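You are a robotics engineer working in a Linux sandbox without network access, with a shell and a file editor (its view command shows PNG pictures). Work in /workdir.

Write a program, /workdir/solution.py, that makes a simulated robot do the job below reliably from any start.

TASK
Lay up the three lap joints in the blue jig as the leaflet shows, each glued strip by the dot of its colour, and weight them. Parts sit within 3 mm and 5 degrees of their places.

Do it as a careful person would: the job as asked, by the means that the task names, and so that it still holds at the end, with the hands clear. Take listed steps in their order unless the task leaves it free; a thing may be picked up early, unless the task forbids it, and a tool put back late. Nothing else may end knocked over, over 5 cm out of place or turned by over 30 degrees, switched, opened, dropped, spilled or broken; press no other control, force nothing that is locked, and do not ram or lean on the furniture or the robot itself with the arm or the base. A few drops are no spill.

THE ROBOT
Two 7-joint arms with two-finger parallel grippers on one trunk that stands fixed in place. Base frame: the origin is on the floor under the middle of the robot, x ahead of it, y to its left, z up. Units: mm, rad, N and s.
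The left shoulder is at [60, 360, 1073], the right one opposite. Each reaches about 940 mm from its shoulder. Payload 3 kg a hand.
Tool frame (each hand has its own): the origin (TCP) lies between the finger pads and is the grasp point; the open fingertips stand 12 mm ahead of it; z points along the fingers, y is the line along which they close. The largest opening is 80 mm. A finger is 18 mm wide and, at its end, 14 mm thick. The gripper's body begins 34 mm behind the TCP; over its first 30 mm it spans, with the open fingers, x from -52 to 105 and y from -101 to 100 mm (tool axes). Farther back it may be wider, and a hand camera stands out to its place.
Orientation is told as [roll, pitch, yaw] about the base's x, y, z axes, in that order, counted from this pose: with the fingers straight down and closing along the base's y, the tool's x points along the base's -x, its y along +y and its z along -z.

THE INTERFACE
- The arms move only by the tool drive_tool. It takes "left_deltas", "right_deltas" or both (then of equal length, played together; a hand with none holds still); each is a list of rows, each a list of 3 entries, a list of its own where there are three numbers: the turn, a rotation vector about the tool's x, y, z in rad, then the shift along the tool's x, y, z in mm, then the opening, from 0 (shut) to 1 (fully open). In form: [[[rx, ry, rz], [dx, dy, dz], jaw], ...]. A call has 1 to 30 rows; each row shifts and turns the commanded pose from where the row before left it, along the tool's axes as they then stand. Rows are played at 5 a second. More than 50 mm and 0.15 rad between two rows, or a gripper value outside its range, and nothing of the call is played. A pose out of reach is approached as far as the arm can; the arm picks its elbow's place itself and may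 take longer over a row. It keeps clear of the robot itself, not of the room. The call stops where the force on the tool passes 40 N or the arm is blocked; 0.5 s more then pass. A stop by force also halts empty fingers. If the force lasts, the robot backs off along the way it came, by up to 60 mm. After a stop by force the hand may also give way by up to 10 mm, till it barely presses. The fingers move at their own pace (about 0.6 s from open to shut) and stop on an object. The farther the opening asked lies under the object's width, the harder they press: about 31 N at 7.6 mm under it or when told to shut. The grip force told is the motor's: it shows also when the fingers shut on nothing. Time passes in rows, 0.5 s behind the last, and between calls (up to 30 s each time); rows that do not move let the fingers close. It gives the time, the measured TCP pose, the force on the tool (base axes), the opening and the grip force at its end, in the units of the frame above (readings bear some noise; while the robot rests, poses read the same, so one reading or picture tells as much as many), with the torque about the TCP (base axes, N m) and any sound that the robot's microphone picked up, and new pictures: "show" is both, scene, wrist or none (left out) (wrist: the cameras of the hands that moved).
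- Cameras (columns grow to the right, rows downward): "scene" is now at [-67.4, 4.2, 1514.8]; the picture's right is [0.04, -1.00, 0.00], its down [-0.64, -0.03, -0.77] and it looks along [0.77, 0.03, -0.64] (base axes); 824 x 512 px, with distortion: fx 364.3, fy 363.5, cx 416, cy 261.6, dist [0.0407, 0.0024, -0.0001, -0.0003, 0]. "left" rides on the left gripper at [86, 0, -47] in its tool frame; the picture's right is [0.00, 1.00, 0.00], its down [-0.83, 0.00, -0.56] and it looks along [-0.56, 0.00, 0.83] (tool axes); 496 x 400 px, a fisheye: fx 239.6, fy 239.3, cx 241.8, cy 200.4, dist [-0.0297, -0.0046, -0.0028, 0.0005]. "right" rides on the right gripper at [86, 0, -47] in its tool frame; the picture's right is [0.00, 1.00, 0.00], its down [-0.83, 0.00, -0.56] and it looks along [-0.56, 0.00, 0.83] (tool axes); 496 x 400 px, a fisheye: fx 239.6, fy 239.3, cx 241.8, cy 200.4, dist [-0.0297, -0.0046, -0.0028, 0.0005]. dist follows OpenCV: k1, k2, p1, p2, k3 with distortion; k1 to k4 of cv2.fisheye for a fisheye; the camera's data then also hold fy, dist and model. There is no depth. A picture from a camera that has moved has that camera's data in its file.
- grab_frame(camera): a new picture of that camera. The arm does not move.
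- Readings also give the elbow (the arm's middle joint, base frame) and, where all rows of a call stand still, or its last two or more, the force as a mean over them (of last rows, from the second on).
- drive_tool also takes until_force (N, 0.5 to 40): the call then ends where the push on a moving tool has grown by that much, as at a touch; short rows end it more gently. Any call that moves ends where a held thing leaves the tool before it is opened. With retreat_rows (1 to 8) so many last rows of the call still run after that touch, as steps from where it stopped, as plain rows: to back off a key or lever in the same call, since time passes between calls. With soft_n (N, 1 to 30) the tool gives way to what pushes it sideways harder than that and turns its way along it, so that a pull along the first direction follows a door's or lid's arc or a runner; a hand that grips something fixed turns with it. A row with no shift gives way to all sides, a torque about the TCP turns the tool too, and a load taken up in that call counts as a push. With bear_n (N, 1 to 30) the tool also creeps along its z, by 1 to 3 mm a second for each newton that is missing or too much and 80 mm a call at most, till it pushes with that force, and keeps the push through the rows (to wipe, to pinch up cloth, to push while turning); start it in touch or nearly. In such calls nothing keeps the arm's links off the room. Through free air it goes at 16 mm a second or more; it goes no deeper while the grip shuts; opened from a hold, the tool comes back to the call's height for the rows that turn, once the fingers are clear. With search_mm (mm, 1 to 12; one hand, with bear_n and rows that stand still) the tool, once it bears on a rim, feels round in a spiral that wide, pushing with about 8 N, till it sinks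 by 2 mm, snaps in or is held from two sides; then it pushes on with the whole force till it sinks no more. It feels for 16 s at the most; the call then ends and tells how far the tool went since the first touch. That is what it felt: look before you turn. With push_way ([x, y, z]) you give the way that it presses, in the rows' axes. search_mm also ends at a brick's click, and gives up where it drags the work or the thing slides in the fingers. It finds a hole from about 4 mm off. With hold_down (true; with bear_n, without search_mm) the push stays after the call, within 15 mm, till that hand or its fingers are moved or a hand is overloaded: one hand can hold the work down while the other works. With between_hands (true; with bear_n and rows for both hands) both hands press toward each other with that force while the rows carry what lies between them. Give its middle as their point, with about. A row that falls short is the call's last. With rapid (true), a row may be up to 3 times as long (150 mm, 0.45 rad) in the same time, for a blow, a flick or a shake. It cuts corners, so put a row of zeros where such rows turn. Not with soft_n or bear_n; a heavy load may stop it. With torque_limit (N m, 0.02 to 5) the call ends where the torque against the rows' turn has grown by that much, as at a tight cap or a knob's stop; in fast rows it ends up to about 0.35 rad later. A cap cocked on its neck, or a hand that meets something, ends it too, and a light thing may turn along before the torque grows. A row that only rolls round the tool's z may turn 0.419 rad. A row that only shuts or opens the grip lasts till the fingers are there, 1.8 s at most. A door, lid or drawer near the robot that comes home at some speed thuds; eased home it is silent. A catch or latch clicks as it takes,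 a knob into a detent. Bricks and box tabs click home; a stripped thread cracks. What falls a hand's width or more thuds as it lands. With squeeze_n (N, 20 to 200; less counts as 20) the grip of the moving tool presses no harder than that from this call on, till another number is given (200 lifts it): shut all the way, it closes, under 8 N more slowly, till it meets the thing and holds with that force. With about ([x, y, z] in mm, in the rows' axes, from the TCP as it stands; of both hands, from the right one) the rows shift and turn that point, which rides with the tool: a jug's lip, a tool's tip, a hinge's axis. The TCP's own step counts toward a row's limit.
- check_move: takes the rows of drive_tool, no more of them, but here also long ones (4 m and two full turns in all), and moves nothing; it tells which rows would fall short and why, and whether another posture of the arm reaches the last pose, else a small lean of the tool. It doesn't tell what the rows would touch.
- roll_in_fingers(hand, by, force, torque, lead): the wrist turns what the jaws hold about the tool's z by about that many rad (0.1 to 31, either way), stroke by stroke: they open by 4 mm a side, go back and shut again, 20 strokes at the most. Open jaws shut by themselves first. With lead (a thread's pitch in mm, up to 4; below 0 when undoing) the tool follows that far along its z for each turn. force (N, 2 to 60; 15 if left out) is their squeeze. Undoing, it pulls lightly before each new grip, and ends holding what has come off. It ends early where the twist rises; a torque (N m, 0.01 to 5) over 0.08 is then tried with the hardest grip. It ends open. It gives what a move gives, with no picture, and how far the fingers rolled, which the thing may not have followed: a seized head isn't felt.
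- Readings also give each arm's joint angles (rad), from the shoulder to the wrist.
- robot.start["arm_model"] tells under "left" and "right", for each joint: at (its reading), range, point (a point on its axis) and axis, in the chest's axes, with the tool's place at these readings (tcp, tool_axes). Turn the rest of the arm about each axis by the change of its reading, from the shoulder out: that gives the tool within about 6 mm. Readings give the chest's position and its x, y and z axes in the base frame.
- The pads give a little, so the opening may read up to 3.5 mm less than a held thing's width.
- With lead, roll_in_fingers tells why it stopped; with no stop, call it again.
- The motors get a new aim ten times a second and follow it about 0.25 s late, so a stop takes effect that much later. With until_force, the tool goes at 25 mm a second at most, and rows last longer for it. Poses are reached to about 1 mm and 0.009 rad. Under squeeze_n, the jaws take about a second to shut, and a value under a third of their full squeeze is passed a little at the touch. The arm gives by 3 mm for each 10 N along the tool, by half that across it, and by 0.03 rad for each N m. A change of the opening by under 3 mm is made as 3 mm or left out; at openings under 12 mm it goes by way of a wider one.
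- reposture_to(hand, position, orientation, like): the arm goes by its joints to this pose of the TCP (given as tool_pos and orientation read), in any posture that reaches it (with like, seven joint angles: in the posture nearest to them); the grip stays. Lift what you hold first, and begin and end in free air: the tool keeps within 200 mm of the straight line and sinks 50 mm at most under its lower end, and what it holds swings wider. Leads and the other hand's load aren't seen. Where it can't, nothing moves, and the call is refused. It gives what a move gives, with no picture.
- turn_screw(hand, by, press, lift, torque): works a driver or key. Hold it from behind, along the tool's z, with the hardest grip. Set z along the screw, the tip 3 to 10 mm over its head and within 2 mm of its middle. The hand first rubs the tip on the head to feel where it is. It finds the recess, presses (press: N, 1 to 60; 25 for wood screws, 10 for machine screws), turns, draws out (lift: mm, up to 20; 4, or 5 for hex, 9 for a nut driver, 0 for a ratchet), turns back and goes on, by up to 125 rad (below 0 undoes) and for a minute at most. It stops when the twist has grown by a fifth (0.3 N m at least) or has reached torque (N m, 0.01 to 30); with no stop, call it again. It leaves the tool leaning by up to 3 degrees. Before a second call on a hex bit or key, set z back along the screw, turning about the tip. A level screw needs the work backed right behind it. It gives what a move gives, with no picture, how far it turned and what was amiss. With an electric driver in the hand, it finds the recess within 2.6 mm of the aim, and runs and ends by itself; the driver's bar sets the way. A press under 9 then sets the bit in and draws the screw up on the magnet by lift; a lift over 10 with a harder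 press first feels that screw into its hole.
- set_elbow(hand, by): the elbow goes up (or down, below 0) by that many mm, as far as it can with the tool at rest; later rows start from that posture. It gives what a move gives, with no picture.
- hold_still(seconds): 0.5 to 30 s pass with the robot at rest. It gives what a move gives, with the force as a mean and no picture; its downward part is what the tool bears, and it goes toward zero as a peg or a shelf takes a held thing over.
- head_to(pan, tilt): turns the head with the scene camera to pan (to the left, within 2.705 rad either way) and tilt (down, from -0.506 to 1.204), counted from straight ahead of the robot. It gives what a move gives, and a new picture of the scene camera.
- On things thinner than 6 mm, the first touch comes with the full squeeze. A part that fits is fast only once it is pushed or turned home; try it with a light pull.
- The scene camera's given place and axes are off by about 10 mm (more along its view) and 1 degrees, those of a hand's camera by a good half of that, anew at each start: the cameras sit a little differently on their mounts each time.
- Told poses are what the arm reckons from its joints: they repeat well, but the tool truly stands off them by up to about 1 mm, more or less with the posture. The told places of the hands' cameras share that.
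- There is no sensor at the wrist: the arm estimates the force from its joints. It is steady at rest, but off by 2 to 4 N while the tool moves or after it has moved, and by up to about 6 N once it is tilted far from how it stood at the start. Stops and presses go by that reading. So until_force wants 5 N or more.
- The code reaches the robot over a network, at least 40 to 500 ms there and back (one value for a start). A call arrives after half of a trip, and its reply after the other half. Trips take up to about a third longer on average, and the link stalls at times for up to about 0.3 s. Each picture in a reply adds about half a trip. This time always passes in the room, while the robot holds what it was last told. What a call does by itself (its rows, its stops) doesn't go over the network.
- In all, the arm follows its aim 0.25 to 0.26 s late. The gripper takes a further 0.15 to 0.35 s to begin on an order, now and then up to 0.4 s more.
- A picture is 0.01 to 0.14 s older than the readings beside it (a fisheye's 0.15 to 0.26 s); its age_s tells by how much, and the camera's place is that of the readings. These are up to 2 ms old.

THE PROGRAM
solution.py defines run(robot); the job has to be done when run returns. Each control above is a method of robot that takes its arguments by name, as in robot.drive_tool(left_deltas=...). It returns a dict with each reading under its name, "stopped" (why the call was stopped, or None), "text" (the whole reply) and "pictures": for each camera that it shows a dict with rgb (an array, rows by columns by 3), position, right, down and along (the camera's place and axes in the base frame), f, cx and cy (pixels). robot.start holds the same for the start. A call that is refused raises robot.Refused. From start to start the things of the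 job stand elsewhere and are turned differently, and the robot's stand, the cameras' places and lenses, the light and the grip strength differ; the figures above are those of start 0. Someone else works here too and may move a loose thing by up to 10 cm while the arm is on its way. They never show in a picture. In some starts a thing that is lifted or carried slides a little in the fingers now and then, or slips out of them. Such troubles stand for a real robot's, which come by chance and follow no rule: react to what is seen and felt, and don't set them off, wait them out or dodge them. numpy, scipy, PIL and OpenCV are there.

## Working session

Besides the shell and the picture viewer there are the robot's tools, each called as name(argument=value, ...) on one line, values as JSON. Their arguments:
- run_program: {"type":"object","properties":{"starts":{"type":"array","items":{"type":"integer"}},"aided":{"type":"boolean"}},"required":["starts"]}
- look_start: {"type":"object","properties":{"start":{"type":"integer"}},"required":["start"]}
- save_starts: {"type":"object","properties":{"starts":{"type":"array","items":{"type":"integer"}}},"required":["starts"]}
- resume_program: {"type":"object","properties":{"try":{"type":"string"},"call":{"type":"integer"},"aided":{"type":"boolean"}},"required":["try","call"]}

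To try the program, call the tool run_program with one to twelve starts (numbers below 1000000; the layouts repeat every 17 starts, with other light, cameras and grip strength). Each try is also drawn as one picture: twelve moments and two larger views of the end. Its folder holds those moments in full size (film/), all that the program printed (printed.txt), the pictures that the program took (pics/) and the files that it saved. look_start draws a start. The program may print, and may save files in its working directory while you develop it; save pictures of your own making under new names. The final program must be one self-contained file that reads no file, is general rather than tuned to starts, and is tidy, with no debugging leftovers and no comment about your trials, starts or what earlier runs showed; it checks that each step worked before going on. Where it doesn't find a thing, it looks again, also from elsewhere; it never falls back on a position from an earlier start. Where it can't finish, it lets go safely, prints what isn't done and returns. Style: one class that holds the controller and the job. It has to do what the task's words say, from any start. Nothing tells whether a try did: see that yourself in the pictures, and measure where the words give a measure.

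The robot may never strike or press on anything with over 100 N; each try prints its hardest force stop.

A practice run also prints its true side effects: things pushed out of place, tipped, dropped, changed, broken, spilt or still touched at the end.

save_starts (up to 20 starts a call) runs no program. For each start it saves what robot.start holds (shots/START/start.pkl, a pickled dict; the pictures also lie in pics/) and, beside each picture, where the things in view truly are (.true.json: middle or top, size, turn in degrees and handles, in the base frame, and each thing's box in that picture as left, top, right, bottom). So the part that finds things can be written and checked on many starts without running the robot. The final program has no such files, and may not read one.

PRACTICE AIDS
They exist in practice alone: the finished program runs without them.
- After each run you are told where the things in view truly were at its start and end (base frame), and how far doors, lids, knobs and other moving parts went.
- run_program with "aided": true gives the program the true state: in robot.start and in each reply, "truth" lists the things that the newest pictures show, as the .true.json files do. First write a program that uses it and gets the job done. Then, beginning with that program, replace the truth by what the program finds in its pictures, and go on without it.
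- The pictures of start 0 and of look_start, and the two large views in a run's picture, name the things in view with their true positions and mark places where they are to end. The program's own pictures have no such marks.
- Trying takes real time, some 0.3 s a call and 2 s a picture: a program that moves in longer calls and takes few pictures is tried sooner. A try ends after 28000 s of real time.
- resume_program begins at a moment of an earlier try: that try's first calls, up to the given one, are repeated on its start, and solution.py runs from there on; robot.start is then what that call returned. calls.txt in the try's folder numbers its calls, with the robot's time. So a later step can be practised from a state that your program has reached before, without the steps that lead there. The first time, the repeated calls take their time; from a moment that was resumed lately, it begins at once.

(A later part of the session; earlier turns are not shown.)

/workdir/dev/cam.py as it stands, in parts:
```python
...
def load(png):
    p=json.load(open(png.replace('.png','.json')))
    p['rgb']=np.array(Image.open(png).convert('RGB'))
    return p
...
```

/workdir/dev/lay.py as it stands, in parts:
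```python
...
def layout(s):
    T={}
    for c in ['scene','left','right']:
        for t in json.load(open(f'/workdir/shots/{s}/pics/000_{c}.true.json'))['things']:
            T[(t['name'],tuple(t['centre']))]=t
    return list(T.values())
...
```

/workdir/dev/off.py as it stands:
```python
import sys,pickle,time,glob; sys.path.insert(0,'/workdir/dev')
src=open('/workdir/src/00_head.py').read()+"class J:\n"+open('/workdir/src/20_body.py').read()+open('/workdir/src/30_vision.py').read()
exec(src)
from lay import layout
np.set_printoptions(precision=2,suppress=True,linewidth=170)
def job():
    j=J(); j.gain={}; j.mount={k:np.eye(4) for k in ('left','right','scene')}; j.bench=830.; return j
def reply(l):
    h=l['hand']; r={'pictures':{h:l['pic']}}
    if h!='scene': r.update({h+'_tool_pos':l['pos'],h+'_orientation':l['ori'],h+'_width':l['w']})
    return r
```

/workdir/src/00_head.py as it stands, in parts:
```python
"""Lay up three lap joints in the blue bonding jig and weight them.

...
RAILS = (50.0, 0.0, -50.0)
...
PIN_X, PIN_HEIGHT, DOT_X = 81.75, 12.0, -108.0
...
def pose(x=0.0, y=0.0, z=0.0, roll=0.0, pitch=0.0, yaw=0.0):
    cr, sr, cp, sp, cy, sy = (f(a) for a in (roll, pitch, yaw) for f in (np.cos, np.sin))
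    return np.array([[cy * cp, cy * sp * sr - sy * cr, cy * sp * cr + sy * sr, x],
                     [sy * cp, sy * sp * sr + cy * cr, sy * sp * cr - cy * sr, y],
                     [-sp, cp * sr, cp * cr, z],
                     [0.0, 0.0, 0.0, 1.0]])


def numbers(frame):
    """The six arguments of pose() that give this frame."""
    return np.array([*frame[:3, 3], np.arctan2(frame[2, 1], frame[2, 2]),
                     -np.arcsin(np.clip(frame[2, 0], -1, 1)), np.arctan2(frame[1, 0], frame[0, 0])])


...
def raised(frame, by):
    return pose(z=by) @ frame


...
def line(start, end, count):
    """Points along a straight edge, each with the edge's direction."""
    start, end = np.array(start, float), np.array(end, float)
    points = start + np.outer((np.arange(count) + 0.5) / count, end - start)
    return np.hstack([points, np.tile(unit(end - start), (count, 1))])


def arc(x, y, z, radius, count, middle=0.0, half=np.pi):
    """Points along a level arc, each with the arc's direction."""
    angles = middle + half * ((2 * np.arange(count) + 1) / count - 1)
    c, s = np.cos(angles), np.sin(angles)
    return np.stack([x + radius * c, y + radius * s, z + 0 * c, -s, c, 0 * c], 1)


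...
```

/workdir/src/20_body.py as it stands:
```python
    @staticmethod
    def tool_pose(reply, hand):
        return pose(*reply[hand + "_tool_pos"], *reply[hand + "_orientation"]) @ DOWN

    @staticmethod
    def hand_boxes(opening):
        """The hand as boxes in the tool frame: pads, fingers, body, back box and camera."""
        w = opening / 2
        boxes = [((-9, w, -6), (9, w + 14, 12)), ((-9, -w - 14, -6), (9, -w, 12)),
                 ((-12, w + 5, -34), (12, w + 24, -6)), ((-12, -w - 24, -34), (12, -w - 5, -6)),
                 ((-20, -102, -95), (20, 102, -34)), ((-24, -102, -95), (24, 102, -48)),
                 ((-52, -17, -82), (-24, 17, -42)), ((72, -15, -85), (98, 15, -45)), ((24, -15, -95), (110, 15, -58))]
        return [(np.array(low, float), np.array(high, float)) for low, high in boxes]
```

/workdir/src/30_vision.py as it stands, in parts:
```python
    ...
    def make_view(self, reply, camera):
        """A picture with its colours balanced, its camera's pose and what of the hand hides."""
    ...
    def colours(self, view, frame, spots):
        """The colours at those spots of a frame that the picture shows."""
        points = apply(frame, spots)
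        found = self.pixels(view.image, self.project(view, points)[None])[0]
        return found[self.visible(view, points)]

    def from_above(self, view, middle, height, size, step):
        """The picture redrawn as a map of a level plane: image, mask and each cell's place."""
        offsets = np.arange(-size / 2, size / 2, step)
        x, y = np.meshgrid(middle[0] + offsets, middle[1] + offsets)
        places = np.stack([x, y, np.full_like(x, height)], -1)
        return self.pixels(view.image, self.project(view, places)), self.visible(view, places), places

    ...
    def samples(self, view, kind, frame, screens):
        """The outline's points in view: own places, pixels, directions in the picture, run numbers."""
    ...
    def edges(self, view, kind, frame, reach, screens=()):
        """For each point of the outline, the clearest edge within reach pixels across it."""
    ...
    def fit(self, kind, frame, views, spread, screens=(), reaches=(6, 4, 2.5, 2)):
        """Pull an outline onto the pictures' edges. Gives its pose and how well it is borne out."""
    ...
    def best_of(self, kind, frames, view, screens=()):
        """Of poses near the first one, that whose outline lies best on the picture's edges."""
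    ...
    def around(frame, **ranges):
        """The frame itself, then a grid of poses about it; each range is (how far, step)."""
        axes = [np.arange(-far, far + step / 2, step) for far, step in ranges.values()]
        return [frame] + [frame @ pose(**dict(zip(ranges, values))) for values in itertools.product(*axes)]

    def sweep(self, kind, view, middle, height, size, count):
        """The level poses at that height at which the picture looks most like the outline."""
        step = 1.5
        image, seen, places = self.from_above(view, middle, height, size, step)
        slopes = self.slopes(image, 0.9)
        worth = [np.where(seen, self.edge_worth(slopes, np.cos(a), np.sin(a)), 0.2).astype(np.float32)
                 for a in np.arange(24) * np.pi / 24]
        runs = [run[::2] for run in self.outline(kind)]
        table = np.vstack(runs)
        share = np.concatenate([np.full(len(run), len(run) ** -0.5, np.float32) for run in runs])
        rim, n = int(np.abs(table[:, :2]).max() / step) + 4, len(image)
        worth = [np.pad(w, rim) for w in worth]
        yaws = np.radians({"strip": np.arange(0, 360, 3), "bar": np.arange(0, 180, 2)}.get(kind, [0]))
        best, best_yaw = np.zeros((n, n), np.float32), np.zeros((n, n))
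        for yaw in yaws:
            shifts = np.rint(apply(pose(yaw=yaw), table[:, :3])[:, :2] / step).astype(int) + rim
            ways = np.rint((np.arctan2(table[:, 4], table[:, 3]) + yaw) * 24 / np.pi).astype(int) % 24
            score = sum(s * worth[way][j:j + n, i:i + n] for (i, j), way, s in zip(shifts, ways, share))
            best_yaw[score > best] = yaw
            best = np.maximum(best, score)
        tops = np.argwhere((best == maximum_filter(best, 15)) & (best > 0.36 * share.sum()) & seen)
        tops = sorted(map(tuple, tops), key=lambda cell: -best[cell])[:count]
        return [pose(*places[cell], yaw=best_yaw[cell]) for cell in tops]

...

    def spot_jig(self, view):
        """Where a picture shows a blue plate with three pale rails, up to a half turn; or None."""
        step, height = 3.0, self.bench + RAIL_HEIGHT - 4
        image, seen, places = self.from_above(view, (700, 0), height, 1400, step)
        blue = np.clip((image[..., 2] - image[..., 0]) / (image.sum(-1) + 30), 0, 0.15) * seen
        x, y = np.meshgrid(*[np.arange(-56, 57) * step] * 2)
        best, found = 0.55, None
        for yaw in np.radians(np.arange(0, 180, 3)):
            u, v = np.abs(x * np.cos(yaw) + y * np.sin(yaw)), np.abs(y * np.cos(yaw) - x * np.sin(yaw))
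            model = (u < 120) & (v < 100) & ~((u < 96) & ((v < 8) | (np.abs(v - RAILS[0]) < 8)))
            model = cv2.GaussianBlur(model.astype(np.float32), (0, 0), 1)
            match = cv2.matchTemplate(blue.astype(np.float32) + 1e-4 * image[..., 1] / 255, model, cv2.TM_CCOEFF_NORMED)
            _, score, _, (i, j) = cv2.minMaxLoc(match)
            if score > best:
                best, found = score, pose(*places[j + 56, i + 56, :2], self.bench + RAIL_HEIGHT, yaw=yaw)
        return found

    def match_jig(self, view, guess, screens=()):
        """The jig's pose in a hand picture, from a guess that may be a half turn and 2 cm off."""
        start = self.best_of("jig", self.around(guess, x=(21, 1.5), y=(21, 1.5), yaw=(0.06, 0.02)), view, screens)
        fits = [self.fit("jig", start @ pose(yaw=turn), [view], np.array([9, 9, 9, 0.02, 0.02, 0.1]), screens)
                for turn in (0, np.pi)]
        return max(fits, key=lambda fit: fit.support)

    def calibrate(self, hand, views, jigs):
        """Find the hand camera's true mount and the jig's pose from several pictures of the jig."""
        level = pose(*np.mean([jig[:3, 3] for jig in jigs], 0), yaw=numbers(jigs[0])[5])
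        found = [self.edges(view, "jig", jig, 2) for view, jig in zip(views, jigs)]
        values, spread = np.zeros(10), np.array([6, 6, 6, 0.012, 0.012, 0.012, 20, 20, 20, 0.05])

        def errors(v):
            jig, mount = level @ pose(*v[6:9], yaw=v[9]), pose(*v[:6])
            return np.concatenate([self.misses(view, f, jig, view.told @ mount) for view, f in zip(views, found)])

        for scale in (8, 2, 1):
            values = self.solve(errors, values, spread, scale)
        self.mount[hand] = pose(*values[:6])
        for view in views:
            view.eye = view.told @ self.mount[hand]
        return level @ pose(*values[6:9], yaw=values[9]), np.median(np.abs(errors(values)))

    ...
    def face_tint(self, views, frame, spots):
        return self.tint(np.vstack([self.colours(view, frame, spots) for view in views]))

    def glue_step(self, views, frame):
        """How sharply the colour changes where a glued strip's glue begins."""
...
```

```bash
cd /workdir && python - <<'E'
import re
s=open('src/30_vision.py').read()
s=s.replace('''    def spot_jig(self, view):''','''    def spot_jig(self, view, middle, size):''').replace("self.from_above(view, (700, 0), height, 1400, step)","self.from_above(view, middle, height, size, step)")
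open('src/30_vision.py','w').write(s)
E
cat > dev/t1.py <<'E'
from off import *
out={}
for s in [2,3,4,5,6,10,12,13,15,18]:
    L=pickle.load(open(f'runs/007_start{s}/log.pkl','rb')); j=job()
    t=[t for t in layout(s%17) if t['name']=='bonding jig'][0]; T=np.array(t['centre'][:2]+[854])
    t0=time.time(); g=j.spot_jig(j.make_view(reply(L[0]),'scene'),(700,0),1400); print(s,'scene',numbers(g)[:3]-T,np.degrees(numbers(g)[5]),round(time.time()-t0,1))
    for h in ('left','right'):
        ls=[l for l in L if l['hand']==h and l['tag']=='jig']
        j.make_view(reply([l for l in L if l['hand']==h][0]),h)
        V=[j.make_view(reply(l),h) for l in ls]
        G=[j.spot_jig(v,g[:2,3],600) for v in V]
        print('   spot',[None if x is None else (numbers(x)[:2]-T[:2]).round() for x in G])
        t0=time.time(); F=[j.match_jig(v,G[0] if G[0] is not None else g) for v in V]
        jig,res=j.calibrate(h,V,[f.pose for f in F])
        print('  ',h,np.array([f.support for f in F]),'err',numbers(jig)[:3]-T,round(np.degrees(numbers(jig)[5]),2),'res %.2f'%res,numbers(j.mount[h])*[1,1,1,1e3,1e3,1e3],[j.face_tint(V,jig,arc(DOT_X,y,-10,4,8)[:,:3]) for y in RAILS],round(time.time()-t0,1))
    out[s]=(j.mount,j.gain,jig)
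pickle.dump(out,open('dev/cal.pkl','wb'))
E
python dev/t1.py
```

```text
2 scene [-47.  -2.   0.] 6.000000000000001 0.2
   spot [array([-2.,  7.]), array([1., 4.]), array([-2.,  7.]), array([-8.,  4.])]
   left [0.93 0.85 0.71 0.86] err [-0.1   0.53 42.81] -172.42 res 0.81 [ -0.75  26.49 -46.98  -5.03  -1.78  -3.69] ['silver', 'silver', 'silver'] 0.8
   spot [array([-8.,  1.]), array([ 1., -5.]), array([-17.,  -2.]), array([1., 7.])]
   right [0.92 0.97 0.9  0.95] err [-0.34 -0.43 -0.69] -172.65 res 0.22 [  0.23   5.41  -0.48   3.46 -10.74   0.9 ] ['green', 'orange', 'silver'] 0.9
3 scene [-26.  23.   0.] 90.0 0.2
   spot [array([ 4., -1.]), array([-2., -4.]), array([4., 2.]), array([1., 2.])]
   left [0.99 0.98 0.92 0.97] err [-0.04 -0.19 -0.76] -89.97 res 0.29 [ 0.08 -4.93  3.07  6.96 -8.86 -9.7 ] ['green', 'orange', 'silver'] 0.9
   spot [array([ 1., -4.]), array([ 1., -1.]), array([-2., -4.]), array([ 1., -1.])]
   right [0.97 0.91 0.91 0.99] err [ 0.76 -1.35  0.59] -90.21 res 0.21 [ 1.05 -0.78 -2.09  3.28  5.82 -5.12] ['green', 'orange', 'silver'] 0.9
4 scene [20. -3.  0.] 93.0 0.2
   spot [array([-1., -3.]), array([-7.,  3.]), array([-1., -3.]), array([ 5., -3.])]
   left [0.99 0.97 0.72 0.97] err [ 0.48 -0.66  1.78] -90.13 res 0.29 [ 3.67 -5.13 -1.69 -6.36  3.44  4.95] ['green', 'orange', 'silver'] 0.8
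   spot [array([-1., -6.]), array([2., 0.]), array([-7., -6.]), array([-4.,  0.])]
   right [0.91 0.89 0.69 0.97] err [-0.16  1.38 -0.28] -89.91 res 0.42 [ 2.53 -3.5   8.19 -8.38  2.69 -1.2 ] ['green', 'orange', 'silver'] 0.8
5 scene [ -7. -24.   0.] 90.0 0.1
   spot [array([-1.,  0.]), array([-1.,  3.]), array([-4.,  0.]), array([-1., -3.])]
   left [0.97 0.98 0.97 0.91] err [-0.44  0.54  0.28] -90.03 res 0.21 [-0.05 -1.52  2.1  -3.79  3.73 -4.27] ['green', 'orange', 'silver'] 0.8
   spot [array([-10.,   0.]), array([-4., -9.]), array([-10.,   3.]), array([-1.,  6.])]
   right [0.92 0.96 0.9  0.99] err [-0.03 -0.25  0.44] -90.07 res 0.19 [ -3.23   3.87  -4.11   2.04 -10.59   8.22] ['green', 'orange', 'silver'] 0.8
6 scene [ 1. 19.  0.] 90.0 0.1
   spot [array([-5., -2.]), array([-2.,  4.]), array([-11.,   1.]), array([-2., -5.])]
   left [0.98 0.94 0.96 0.92] err [-0.35 -0.35 -0.67] -89.96 res 0.19 [ 4.57  2.81 -5.55  1.3  -0.12 -3.08] ['green', 'orange', 'silver'] 0.8
   spot [array([-2.,  7.]), array([-8., -2.]), array([-5.,  4.]), array([7., 4.])]
   right [0.91 0.89 0.89 0.99] err [-0.18 -0.31 -0.57] -89.94 res 0.23 [-6.   -3.66 -3.04  1.78 -6.05  1.14] ['green', 'orange', 'silver'] 0.8
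10 scene [-25.  12.   0.] 93.0 0.2
   spot [array([5., 9.]), array([ 8., -3.]), array([-1.,  9.]), array([-7.,  3.])]
   left [0.96 0.98 0.96 0.88] err [ 0.37 -0.79  0.24] -90.09 res 0.33 [-6.65 -0.1  -4.33  1.96 -6.17 -9.77] ['green', 'orange', 'silver'] 0.8
   spot [array([2., 0.]), array([-1.,  0.]), array([-1.,  0.]), array([2., 3.])]
   right [0.93 0.97 0.92 0.97] err [ 0.1   0.75 -0.09] -90.13 res 0.25 [-1.16 -4.87  1.84 -7.07  1.71  9.63] ['green', 'orange', 'silver'] 0.9
12 scene [65. -7.  0.] 90.0 0.2
   spot [array([ 2., -1.]), array([-1., -1.]), array([-4.,  2.]), array([ 2., -1.])]
   left [0.99 0.99 0.97 0.93] err [-0.18 -0.57  0.32] -89.86 res 0.19 [-1.75 -0.5   2.12  9.35  8.    4.64] ['green', 'orange', 'silver'] 0.8
   spot [array([-4., -4.]), array([ 2., -7.]), array([-10.,  -4.]), array([-4.,  5.])]
   right [0.92 0.86 0.9  0.96] err [ 0.32 -0.03 -0.27] -90.01 res 0.31 [ 0.91  3.1   2.25  1.63 -8.61  5.72] ['green', 'orange', 'silver'] 0.8
13 scene [-16.  11.   0.] 90.0 0.1
   spot [array([-4., -1.]), array([-4.,  5.]), array([-10.,  -1.]), array([ 2., -4.])]
   left [0.98 0.98 0.96 0.92] err [ 0.26 -0.21 -0.27] -90.09 res 0.20 [ 7.01  0.3   2.01  1.76 -7.91  4.83] ['green', 'orange', 'silver'] 0.8
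   spot [array([ 2., -4.]), array([-1.,  2.]), array([-1., -4.]), array([-4., -1.])]
   right [0.94 0.91 0.92 0.98] err [-0.19  0.56 -0.21] -90.0 res 0.18 [ 1.19 -3.21 -1.29 -2.14  7.24 15.94] ['green', 'orange', 'silver'] 0.8
15 scene [22. -6.  0.] 90.0 0.2
   spot [array([-5.,  3.]), array([1., 3.]), array([-8.,  6.]), array([-8., -3.])]
   left [0.98 0.97 0.96 0.9 ] err [-0.85 -0.35 -0.19] -89.96 res 0.40 [-3.38  4.84 -4.21  0.93  9.89 -0.25] ['green', 'orange', 'silver'] 0.8
   spot [array([-2.,  0.]), array([-5., -6.]), array([-8.,  0.]), array([4., 6.])]
   right [0.95 0.92 0.91 0.98] err [ 0.23 -1.2  -0.28] -90.43 res 0.22 [ -2.44   1.95   3.04   6.4  -10.94   7.9 ] ['green', 'orange', 'silver'] 0.8
18 scene [7. 8. 0.] 90.0 0.2
   spot [array([ 1., -4.]), array([-2.,  2.]), array([-2., -1.]), array([4., 2.])]
   left [0.99 0.99 0.97 0.95] err [ 0.37  0.54 -0.57] -89.89 res 0.16 [-0.01 -1.53 -7.27  2.67 11.01 -1.59] ['green', 'orange', 'silver'] 0.8
   spot [array([-5., -1.]), array([ 1., -4.]), array([-8., -4.]), array([-2.,  5.])]
   right [0.96 0.93 0.92 0.98] err [-0.54  1.19 -0.11] -89.79 res 0.13 [-0.76  0.12  2.68 -6.99 -1.59 -2.32] ['green', 'orange', 'silver'] 0.8
```

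```bash
cd /workdir && cat >> dev/off.py <<'E'
def draw(j,v,items,scale=2):
    im=cv2.resize(np.clip(v.image,0,255).astype(np.uint8),None,fx=scale,fy=scale,interpolation=cv2.INTER_CUBIC)
    for it in items:
        kind,fr=it[:2]; scr=it[2] if len(it)>2 else ()
        f=j.edges(v,kind,fr,2,scr)
        own,at,_,_=j.samples(v,kind,fr,scr)
        for p,g in zip(at,f.good&(np.abs(f.offset)<1.3)):
            cv2.circle(im,(int((p[0]+.5)*scale),int((p[1]+.5)*scale)),1,(0,255,0) if g else (255,0,255),-1)
    return im
def save(ims,name='dev/a.png',cols=2):
    while len(ims)%cols: ims=ims+[np.zeros_like(ims[0])]
    cv2.imwrite(name,np.vstack([np.hstack(ims[i:i+cols]) for i in range(0,len(ims),cols)])[...,::-1])
E
cat > dev/t2.py <<'E'
from off import *
ims=[]
for s,h,k in [(2,'left',2),(4,'left',2),(4,'right',2),(2,'left',1)]:
    L=pickle.load(open(f'runs/007_start{s}/log.pkl','rb')); j=job()
    t=[t for t in layout(s%17) if t['name']=='bonding jig'][0]; T=pose(*t['centre'][:2],854,yaw=np.radians(t['yaw']))
    l=[l for l in L if l['hand']==h and l['tag']=='jig'][k]; v=j.make_view(reply(l),h)
    f=j.match_jig(v,T); print(f.support,numbers(f.pose),l['pos'],l['ori'])
    ims.append(draw(j,v,[('jig',f.pose)]))
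save(ims)
E
python dev/t2.py
```

```text
0.7056704260651628 [ 721.13 -160.59  850.31    0.03   -0.02    0.15] [633.7, -107.0, 960.3] [0.002, -0.4, -0.684]
0.9780701754385966 [ 760.88 -105.88  858.06   -0.01   -0.     -1.57] [678.7, -46.1, 960.8] [-0.004, -0.4, -0.581]
0.6915726817042607 [760.11 -94.06 856.     0.01  -0.03  -1.6 ] [675.8, -131.2, 960.9] [-0.005, -0.402, 0.358]
0.9761223711452546 [ 704.55 -165.12  842.31   -0.      0.     -3.01] [634.5, -107.1, 965.7] [0.0, 0.295, -2.288]
```

View /workdir/dev/a.png

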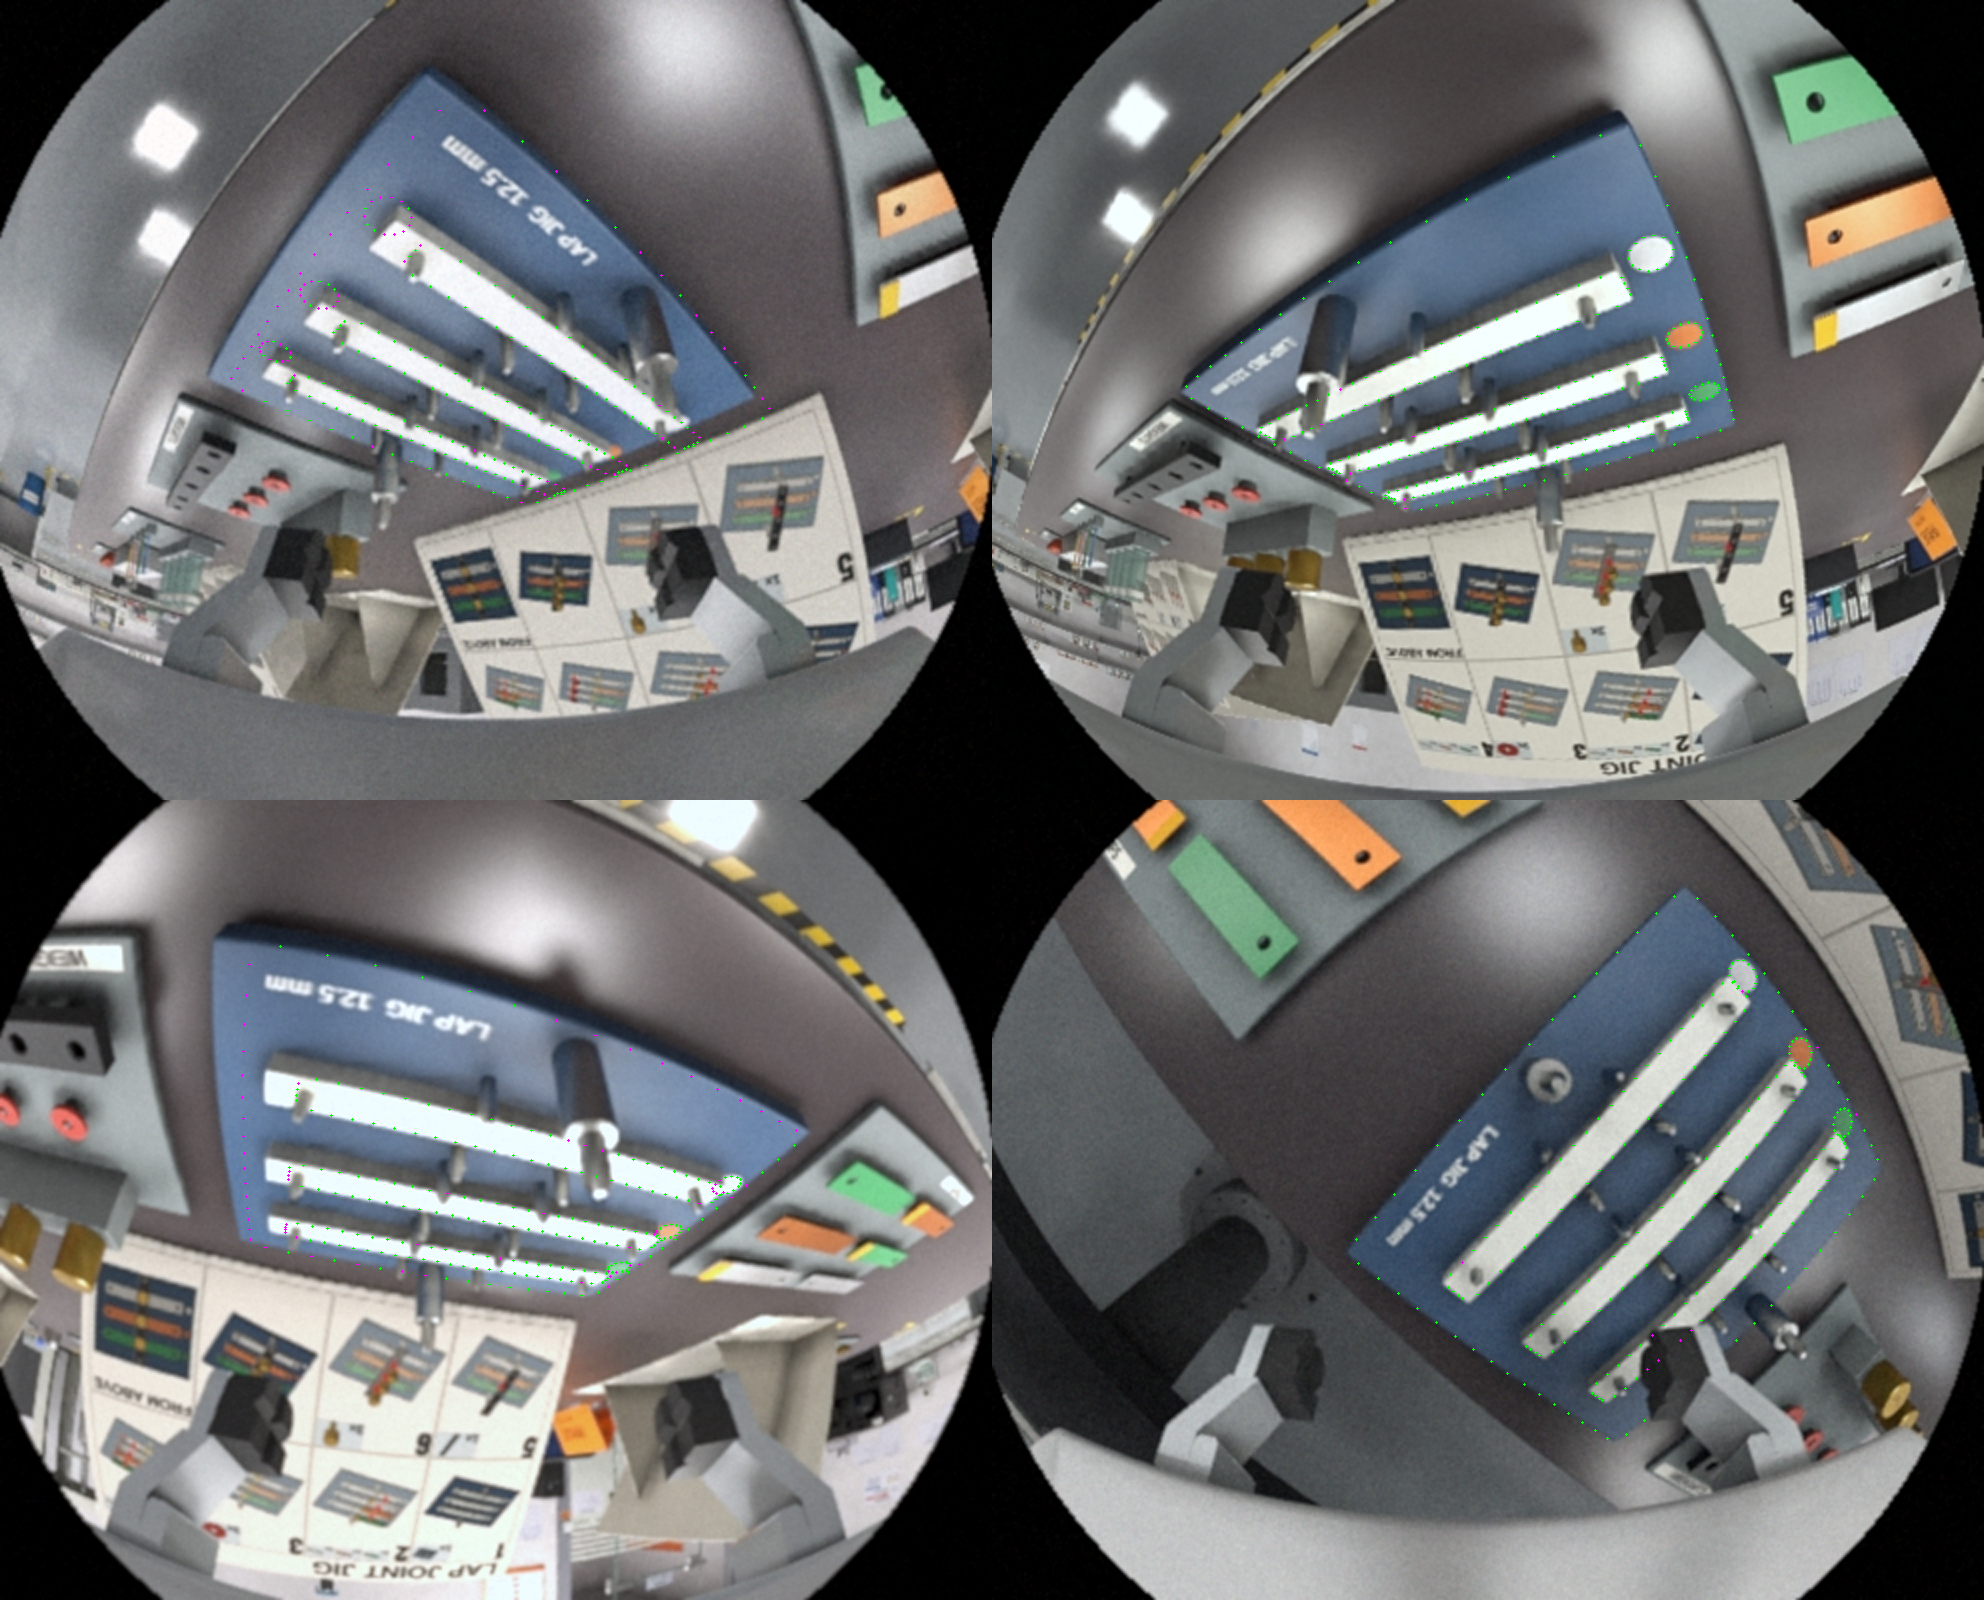

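```bash
cd /workdir && python - <<'E'
s=open('src/30_vision.py').read()
old=s[s.index('    def match_jig('):s.index('    def calibrate(')]
new='''    def match_jig(self, view, guess, screens=()):
        """The jig's pose in a hand picture, from a guess that may be a half turn and 2 cm off."""
        fits = []
        for height in (0, -9, 9):
            near = self.around(raised(guess, height), x=(21, 1.5), y=(21, 1.5), yaw=(0.06, 0.02))
            start = self.best_of("jig", near, view, screens)
            fits += [self.fit("jig", start @ pose(yaw=turn), [view], np.array([9, 9, 9, 0.02, 0.02, 0.1]), screens)
                     for turn in (0, np.pi)]
            if max(fit.support for fit in fits) > 0.9:
                break
        return max(fits, key=lambda fit: fit.support)

'''
open('src/30_vision.py','w').write(s.replace(old,new))
E
python dev/t1.py | grep -v spot
cat > dev/t3.py <<'E'
from off import *
cal=pickle.load(open('dev/cal.pkl','rb')); ims=[]
H={'strip':848,'disc':848.5,'bar':856,'weight':906}; NM={'strip':'strip','disc':'disc','bar':'bar','weight':'weight'}
for s in [2,3,4,5,6,10,12,13,15,18]:
    L=pickle.load(open(f'runs/007_start{s}/log.pkl','rb')); j=job(); j.mount,j.gain,jig=cal[s]
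    for l in L:
        if l['tag']!='survey': continue
        v=j.make_view(reply(l),l['hand']); items=[]; T=layout(s%17)
        mid=np.array(l['pos'][:2])+[20,0]
        for kind in H:
            t0=time.time(); C=j.sweep(kind,v,mid,H[kind],480,12); t1=time.time(); line=''
            for c in C:
                f=j.fit(kind,c,[v],np.array([4,4,1.5,.005,.005,.08]),reaches=(4,2.5,2))
                tt=[t for t in T if kind in t['name'] and np.hypot(*(np.array(t['centre'][:2])-f.pose[:2,3]))<6]
                if f.support>.6 or tt:
                    sp={'strip':[(x,y,0) for x in range(-30,30,6) for y in(-7,0,7)],'disc':arc(0,0,0,8,12)[:,:3],'bar':[(x,y,0) for x in(-70,-25,25,70) for y in (-6,0,6)],'weight':arc(0,0,0,8,12)[:,:3]}[kind]
                    line+=f"\n     {kind} {f.support:.2f} {list(np.round(list(f.shares.values()),1))} {j.face_tint([v],f.pose,sp)} {np.median(j.colours(v,f.pose,sp),0).round()} "+(f"glue {j.glue_step([v],f.pose):.0f} " if kind=='strip' else '')+(f"{tt[0]['name']} {(f.pose[:3,3]-(tt[0]['centre'][:2]+[H[kind]])).round(1)}" if tt else f'FALSE {f.pose[:2,3].round()}')
                    items.append((kind,f.pose))
            if line: print(s,l['hand'],kind,len(C),'t %.1f %.1f'%(t1-t0,time.time()-t1),line.replace('np.float64',''))
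        ims.append(draw(j,v,items,1))
save(ims,cols=4)
E
python dev/t3.py > /tmp/t3.txt; head -120 /tmp/t3.txt | sed 's/[()]//g'
```

```text
2 scene [-47.  -2.   0.] 6.000000000000001 0.1
   left [0.93 0.98 0.93 0.88] err [-0.02  0.51 -0.24] -172.27 res 0.23 [ -1.47   1.92 -11.31  -5.42  -0.14  -5.73] ['green', 'orange', 'silver'] 1.4
   right [0.92 0.97 0.9  0.95] err [-0.34 -0.43 -0.69] -172.65 res 0.22 [  0.23   5.41  -0.48   3.46 -10.74   0.9 ] ['green', 'orange', 'silver'] 0.7
3 scene [-26.  23.   0.] 90.0 0.1
   left [0.99 0.98 0.92 0.97] err [-0.04 -0.19 -0.76] -89.97 res 0.29 [ 0.08 -4.93  3.07  6.96 -8.86 -9.7 ] ['green', 'orange', 'silver'] 0.8
   right [0.97 0.91 0.91 0.99] err [ 0.76 -1.35  0.59] -90.21 res 0.21 [ 1.05 -0.78 -2.09  3.28  5.82 -5.12] ['green', 'orange', 'silver'] 0.8
4 scene [20. -3.  0.] 93.0 0.1
   left [0.99 0.97 0.98 0.97] err [ 0.71 -0.37  1.57] -89.91 res 0.22 [ 3.24 -5.25 -1.38 -6.44  5.55  1.46] ['green', 'orange', 'silver'] 1.2
   right [0.91 0.89 0.91 0.97] err [-0.14  1.31 -0.51] -89.91 res 0.41 [ 2.54 -3.86  8.47 -9.37  2.82 -1.05] ['green', 'orange', 'silver'] 1.6
5 scene [ -7. -24.   0.] 90.0 0.1
   left [0.97 0.98 0.97 0.91] err [-0.44  0.54  0.28] -90.03 res 0.21 [-0.05 -1.52  2.1  -3.79  3.73 -4.27] ['green', 'orange', 'silver'] 0.8
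   right [0.92 0.96 0.9  0.99] err [-0.03 -0.25  0.44] -90.07 res 0.19 [ -3.23   3.87  -4.11   2.04 -10.59   8.22] ['green', 'orange', 'silver'] 1.3
6 scene [ 1. 19.  0.] 90.0 0.2
   left [0.98 0.94 0.96 0.92] err [-0.35 -0.35 -0.67] -89.96 res 0.19 [ 4.57  2.81 -5.55  1.3  -0.12 -3.08] ['green', 'orange', 'silver'] 0.8
   right [0.91 0.89 0.89 0.99] err [-0.18 -0.31 -0.57] -89.93 res 0.23 [-6.03 -3.67 -3.03  1.76 -5.88  0.99] ['green', 'orange', 'silver'] 1.7
10 scene [-25.  12.   0.] 93.0 0.1
   left [0.96 0.98 0.96 0.88] err [ 0.37 -0.79  0.24] -90.09 res 0.33 [-6.65 -0.1  -4.32  1.97 -6.17 -9.78] ['green', 'orange', 'silver'] 1.1
   right [0.93 0.97 0.92 0.97] err [ 0.1   0.75 -0.09] -90.13 res 0.25 [-1.16 -4.87  1.84 -7.07  1.71  9.63] ['green', 'orange', 'silver'] 0.7
12 scene [65. -7.  0.] 90.0 0.1
   left [0.99 0.99 0.97 0.93] err [-0.18 -0.57  0.32] -89.86 res 0.19 [-1.75 -0.5   2.12  9.35  8.    4.64] ['green', 'orange', 'silver'] 0.8
   right [0.92 0.87 0.9  0.96] err [ 0.32 -0.04 -0.27] -90.02 res 0.31 [ 0.95  3.11  2.24  1.65 -8.79  5.83] ['green', 'orange', 'silver'] 1.4
13 scene [-16.  11.   0.] 90.0 0.1
   left [0.98 0.98 0.96 0.92] err [ 0.26 -0.21 -0.27] -90.09 res 0.20 [ 7.01  0.3   2.01  1.76 -7.91  4.83] ['green', 'orange', 'silver'] 0.7
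   right [0.94 0.91 0.92 0.98] err [-0.19  0.56 -0.21] -90.0 res 0.18 [ 1.19 -3.21 -1.29 -2.14  7.24 15.94] ['green', 'orange', 'silver'] 0.8
15 scene [22. -6.  0.] 90.0 0.1
   left [0.98 0.97 0.96 0.9 ] err [-0.85 -0.35 -0.19] -89.96 res 0.40 [-3.38  4.84 -4.21  0.93  9.89 -0.25] ['green', 'orange', 'silver'] 0.7
   right [0.95 0.92 0.91 0.98] err [ 0.23 -1.2  -0.28] -90.43 res 0.22 [ -2.44   1.95   3.04   6.4  -10.94   7.9 ] ['green', 'orange', 'silver'] 0.8
18 scene [7. 8. 0.] 90.0 0.1
   left [0.99 0.99 0.97 0.95] err [ 0.37  0.54 -0.57] -89.89 res 0.16 [-0.01 -1.53 -7.27  2.67 11.01 -1.59] ['green', 'orange', 'silver'] 0.8
   right [0.96 0.93 0.92 0.98] err [-0.54  1.19 -0.11] -89.79 res 0.13 [-0.76  0.12  2.68 -6.99 -1.59 -2.32] ['green', 'orange', 'silver'] 0.8
2 left strip 12 t 0.2 0.1 
     strip 1.00 [1.0, 1.0, 1.0, 1.0, 1.0] silver [255. 251. 250.] glue 0 plain aluminium strip [-1.7  0.1  1.2]
     strip 0.80 [1.0, 1.0, 0.0, 1.0, 1.0] orange [261. 223. 162.] glue 13 glued copper strip [-1.5  0.5 -0.1]
     strip 1.00 [1.0, 1.0, 1.0, 1.0, 1.0] silver [255. 251. 250.] glue 180 glued aluminium strip [-1.4 -0.   0.7]
     strip 1.00 [1.0, 1.0, 1.0, 1.0, 1.0] orange [261. 207. 142.] glue 0 plain copper strip [-0.6 -0.4 -0.5]
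     strip 0.80 [1.0, 1.0, 0.0, 1.0, 1.0] green [143. 216. 164.] glue 117 glued laminate strip [-1.4  0.9 -0.2]
     strip 1.00 [1.0, 1.0, 1.0, 1.0, 1.0] green [102. 186. 128.] glue 0 plain laminate strip [-0.5  0.1 -0.9]
     strip 0.67 [1.0, 0.0, 1.0, 1.0, 0.4] orange [173. 179. 153.] glue 0 FALSE [671. 250.]
     strip 0.61 [0.9, 0.9, 1.0, 0.0, 0.3] silver [257. 252. 250.] glue 2 FALSE [764. 186.]
2 left disc 12 t 0.1 0.1 
     disc 0.64 [0.4, 0.9] silver [257. 252. 250.] FALSE [764. 167.]
     disc 0.62 [0.4, 0.8] silver [260. 252. 251.] FALSE [763. 125.]
     disc 0.65 [0.4, 0.9] orange [256. 171. 103.] FALSE [703.  50.]
     disc 0.62 [0.2, 1.0] orange [260. 208. 146.] FALSE [650. 247.]
     disc 0.65 [0.3, 1.0] green [135. 212. 157.] FALSE [708. 246.]
     disc 0.67 [0.4, 0.9] green [108. 198. 135.] FALSE [645.  51.]
     disc 0.73 [0.5, 0.9] silver [250. 247. 246.] FALSE [ 710. -112.]
2 right strip 12 t 0.2 0.1 
     strip 0.75 [1.0, 1.0, 1.0, 0.2, 0.5] silver [78. 79. 81.] glue 0 FALSE [ 654. -487.]
     strip 0.70 [1.0, 0.9, 0.6, 1.0, 0.0] silver [43. 52. 61.] glue 0 FALSE [ 929. -355.]
     strip 0.63 [0.9, 1.0, 0.6, 0.0, 0.6] silver [123. 130. 130.] glue 1 FALSE [ 619. -429.]
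2 right disc 10 t 0.1 0.1 
     disc 1.00 [1.0, 1.0] red [212.  99.  90.] spacer disc [-0.2 -0.8 -0.5]
     disc 1.00 [1.0, 1.0] red [216. 113. 106.] spacer disc [-0.1 -0.2 -0.5]
     disc 1.00 [1.0, 1.0] red [216.  95.  85.] spacer disc [-0.5 -0.6 -0.5]
     disc 0.72 [0.5, 0.9] orange [212. 177.  88.] FALSE [ 823. -340.]
2 right bar 4 t 0.3 0.0 
     bar 0.86 [0.6, 1.0, 0.1, 1.0, 1.0, 1.0, 1.0, 1.0, 1.0] silver [83. 84. 85.] guide bar [-0.9 -0.2 -1.5]
2 right weight 12 t 0.1 0.1 
     weight 0.90 [1.0, 0.8, 0.8, 1.0] orange [167. 135.  62.] plunger weight [-1.2 -0.8 -0.4]
     weight 0.85 [1.0, 0.5, 0.9, 1.0] orange [148. 118.  53.] plunger weight [-1.4 -0.2 -0.4]
     weight 0.89 [0.9, 0.9, 0.8, 0.9] orange [211. 177.  91.] plunger weight [-1.  -1.2 -0.3]
3 left strip 12 t 0.2 0.1 
     strip 0.99 [1.0, 1.0, 1.0, 1.0, 0.9] silver [232. 263. 272.] glue 4 plain aluminium strip [-1.4 -0.9  0.1]
     strip 0.93 [1.0, 1.0, 0.6, 1.0, 1.0] orange [232. 244. 186.] glue 5 glued copper strip [-0.3 -0.4 -0.9]
     strip 0.90 [1.0, 1.0, 1.0, 0.6, 0.9] silver [232. 256. 255.] glue 170 glued aluminium strip [-1.6 -0.6  0.7]
     strip 1.00 [1.0, 1.0, 1.0, 1.0, 1.0] orange [232. 182. 112.] glue 4 plain copper strip [ 0. -1. -1.]
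     strip 0.80 [1.0, 1.0, 0.0, 1.0, 1.0] green [147. 228. 173.] glue 95 glued laminate strip [-0.3 -1.1 -1. ]
     strip 1.00 [1.0, 1.0, 1.0, 1.0, 1.0] green [ 93. 181. 121.] glue 4 plain laminate strip [ 0.3 -1.3 -1.6]
     strip 0.69 [1.0, 0.1, 1.0, 1.0, 0.4] orange [169. 190. 165.] glue 0 FALSE [679. 244.]
3 left disc 12 t 0.1 0.1 
     disc 0.63 [0.5, 0.8] silver [232. 263. 271.] FALSE [765. 116.]
     disc 0.68 [0.4, 1.0] orange [232. 225. 163.] FALSE [657. 242.]
     disc 0.62 [0.4, 0.8] orange [232. 173. 104.] FALSE [703.  44.]
     disc 0.64 [0.3, 1.0] green [138. 225. 165.] FALSE [715. 238.]
     disc 0.69 [0.4, 1.0] green [ 99. 195. 130.] FALSE [645.  48.]
     disc 0.70 [0.8, 0.6] silver [149. 161. 154.] FALSE [658. -63.]
3 right strip 12 t 0.2 0.1 
     strip 0.74 [1.0, 1.0, 1.0, 0.2, 0.4] silver [88. 90. 91.] glue 2 FALSE [ 683. -400.]
     strip 0.75 [1.0, 1.0, 1.0, 0.2, 0.5] silver [71. 71. 73.] glue 0 FALSE [ 660. -505.]
     strip 0.96 [1.0, 0.9, 1.0] silver [39. 47. 56.] glue 0 FALSE [ 930. -318.]
3 right disc 10 t 0.1 0.1 
     disc 1.00 [1.0, 1.0] red [202.  95.  87.] spacer disc [ 1.9 -1.5 -0.3]
     disc 1.00 [1.0, 1.0] red [202.  87.  78.] spacer disc [ 1.8 -1.7 -0.2]
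     disc 1.00 [1.0, 1.0] red [203.  93.  85.] spacer disc [ 1.2 -1.9 -0.5]
     disc 0.62 [0.8, 0.5] silver [170. 175. 173.] FALSE [ 762. -232.]
3 right bar 6 t 0.3 0.0 
     bar 1.00 [1.0, 1.0, 1.0, 1.0, 1.0, 1.0, 1.0, 1.0, 1.0] silver [79. 80. 81.] guide bar [ 0.6 -1.5  0.3]
3 right weight 12 t 0.1 0.1 
     weight 0.93 [0.9, 0.9, 0.9, 1.0] orange [139. 112.  51.] plunger weight [ 1.7 -1.8  0.1]
     weight 0.90 [1.0, 0.8, 0.8, 1.0] orange [140. 113.  50.] plunger weight [ 1.8 -2.  -0.2]
4 left strip 12 t 0.2 0.1 
     strip 1.00 [1.0, 1.0, 1.0, 1.0, 1.0] silver [244. 256. 266.] glue 0 plain aluminium strip [ 1.  -1.7  1.2]
     strip 0.95 [1.0, 1.0, 1.0, 0.8, 1.0] silver [242. 249. 254.] glue 209 glued aluminium strip [ 0.7 -1.9  1. ]
     strip 1.00 [1.0, 1.0, 1.0, 1.0, 1.0] orange [242. 158.  88.] glue 83 glued copper strip [ 0.3 -1.   0.3]
     strip 0.97 [1.0, 1.0, 0.9, 1.0, 1.0] orange [243. 164.  94.] glue 4 plain copper strip [ 1.1 -1.6  0.2]
     strip 1.00 [1.0, 1.0, 1.0, 1.0, 1.0] green [160. 228. 181.] glue 81 glued laminate strip [ 1.5 -1.3  0.2]
     strip 0.88 [1.0, 1.0, 0.4, 1.0, 1.0] green [ 86. 170. 111.] glue 0 plain laminate strip [ 1.  -1.2 -0.3]
4 left disc 12 t 0.1 0.1 
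     disc 0.71 [0.4, 1.0] orange [243. 245. 188.] FALSE [666. 272.]
     disc 0.69 [0.4, 1.0] orange [243. 185. 117.] FALSE [730.  77.]
     disc 0.64 [0.4, 0.9] green [142. 220. 165.] FALSE [724. 274.]
     disc 0.68 [0.4, 1.0] green [ 98. 179. 122.] FALSE [672.  76.]
     disc 0.61 [0.7, 0.5] silver [203. 207. 204.] FALSE [762. -23.]
     disc 0.62 [0.7, 0.6] silver [200. 205. 201.] FALSE [709. -23.]
4 right strip 12 t 0.2 0.1 
     strip 0.65 [1.0, 1.0, 0.4, 0.4, 0.5] silver [123. 131. 129.] glue 5 FALSE [ 707. -309.]
     strip 0.72 [1.0, 1.0, 1.0, 0.2, 0.4] silver [91. 97. 96.] glue 2 FALSE [ 707. -416.]
     strip 0.72 [1.0, 0.9, 1.0, 0.0] silver [58. 72. 81.] glue 0 FALSE [ 958. -295.]
4 right disc 12 t 0.1 0.1 
     disc 1.00 [1.0, 1.0] red [232. 132. 117.] spacer disc [0.4 1.6 0.1]
     disc 1.00 [1.0, 1.0] red [231. 121. 105.] spacer disc [ 0.6  1.7 -0.3]
     disc 1.00 [1.0, 1.0] red [231. 152. 138.] spacer disc [-0.4  1.5  0.1]
4 right bar 9 t 0.3 0.1 
     bar 0.88 [0.3, 1.0, 0.6, 1.0, 1.0, 1.0, 1.0, 1.0, 1.0] silver [107. 114. 113.] guide bar [ 0.9  1.6 -2. ]
4 right weight 12 t 0.1 0.1 
     weight 0.91 [0.9, 0.9, 0.8, 1.0] orange [230. 220. 111.] plunger weight [-0.2  1.7 -0.9]
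     weight 0.83 [0.9, 0.6, 0.9, 0.9] orange [176. 149.  67.] plunger weight [ 1.2  1.7 -0.9]
     weight 0.93 [1.0, 0.8, 0.9, 1.0] orange [199. 172.  78.] plunger weight [ 0.9  1.8 -1.1]
5 left strip 12 t 0.2 0.1 
     strip 0.99 [1.0, 1.0, 1.0, 1.0, 0.9] silver [234. 253. 256.] glue 0 plain aluminium strip [-0.3  0.2  0.1]
     strip 1.00 [1.0, 1.0, 1.0, 1.0, 1.0] silver [232. 246. 250.] glue 158 glued aluminium strip [-0.8  0.   1. ]
     strip 1.00 [1.0, 1.0, 1.0, 1.0, 1.0] orange [237. 181. 119.] glue 32 glued copper strip [-0.1  0.3 -0.8]
     strip 0.95 [1.0, 1.0, 0.8, 1.0, 1.0] orange [236. 180. 118.] glue 3 plain copper strip [ 0.3 -0.4 -0.7]
     strip 1.00 [1.0, 1.0, 1.0, 1.0, 1.0] green [165. 232. 188.] glue 99 glued laminate strip [ 0.  -0.1 -0.6]
     strip 0.82 [1.0, 1.0, 0.1, 1.0, 1.0] green [ 98. 186. 126.] glue 2 plain laminate strip [ 0.3  0.3 -0.8]
     strip 0.62 [0.1, 0.7, 1.0, 0.4, 1.0] green [154. 182. 174.] glue 0 FALSE [715. 424.]
5 left disc 11 t 0.1 0.1 
     disc 0.60 [0.4, 0.8] silver [235. 253. 257.] FALSE [800. 307.]
     disc 0.71 [0.4, 1.0] orange [238. 228. 176.] FALSE [677. 419.]
     disc 0.72 [0.4, 1.0] orange [235. 200. 143.] FALSE [747. 227.]
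     disc 0.72 [0.4, 1.0] green [146. 225. 172.] FALSE [735. 423.]
     disc 0.64 [0.3, 1.0] green [116. 202. 143.] FALSE [689. 224.]
     disc 0.73 [0.8, 0.7] silver [195. 206. 202.] FALSE [708. 130.]
5 left weight 12 t 0.1 0.1 
     weight 0.69 [0.7, 0.8, 0.6, 0.6] silver [115. 130. 134.] FALSE [946. 311.]
5 right strip 12 t 0.2 0.1 
     strip 0.85 [1.0, 1.0, 1.0, 0.4, 0.9] silver [121. 121. 122.] glue 2 FALSE [ 705. -142.]
     strip 0.72 [1.0, 1.0, 1.0, 0.2, 0.4] silver [95. 95. 97.] glue 2 FALSE [ 702. -249.]
     strip 0.75 [1.0, 0.9, 1.0, 0.5, 0.4] silver [146. 151. 150.] glue 3 FALSE [ 679. -135.]
     strip 0.67 [0.7, 0.8, 0.1, 1.0, 0.8] silver [151. 156. 156.] glue 0 FALSE [ 672. -122.]
5 right disc 12 t 0.1 0.1 
     disc 1.00 [1.0, 1.0] red [245. 133. 124.] spacer disc [ 0.3  0.1 -0.3]
     disc 1.00 [1.0, 1.0] red [246. 116. 105.] spacer disc [ 0.  -0.3 -0.2]
     disc 1.00 [1.0, 1.0] red [245. 148. 138.] spacer disc [ 0.6  0.6 -0.4]
     disc 0.61 [0.6, 0.6] silver [164. 166. 163.] FALSE [758. -37.]
5 right bar 7 t 0.3 0.1 
     bar 0.99 [0.9, 1.0, 1.0, 1.0, 1.0, 1.0, 1.0, 1.0, 1.0] silver [113. 112. 114.] guide bar [-0.3  0.2  0.1]
5 right weight 12 t 0.1 0.1 
     weight 0.91 [1.0, 0.8, 0.9, 0.9] orange [206. 167.  82.] plunger weight [ 1.   0.7 -0.6]
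```

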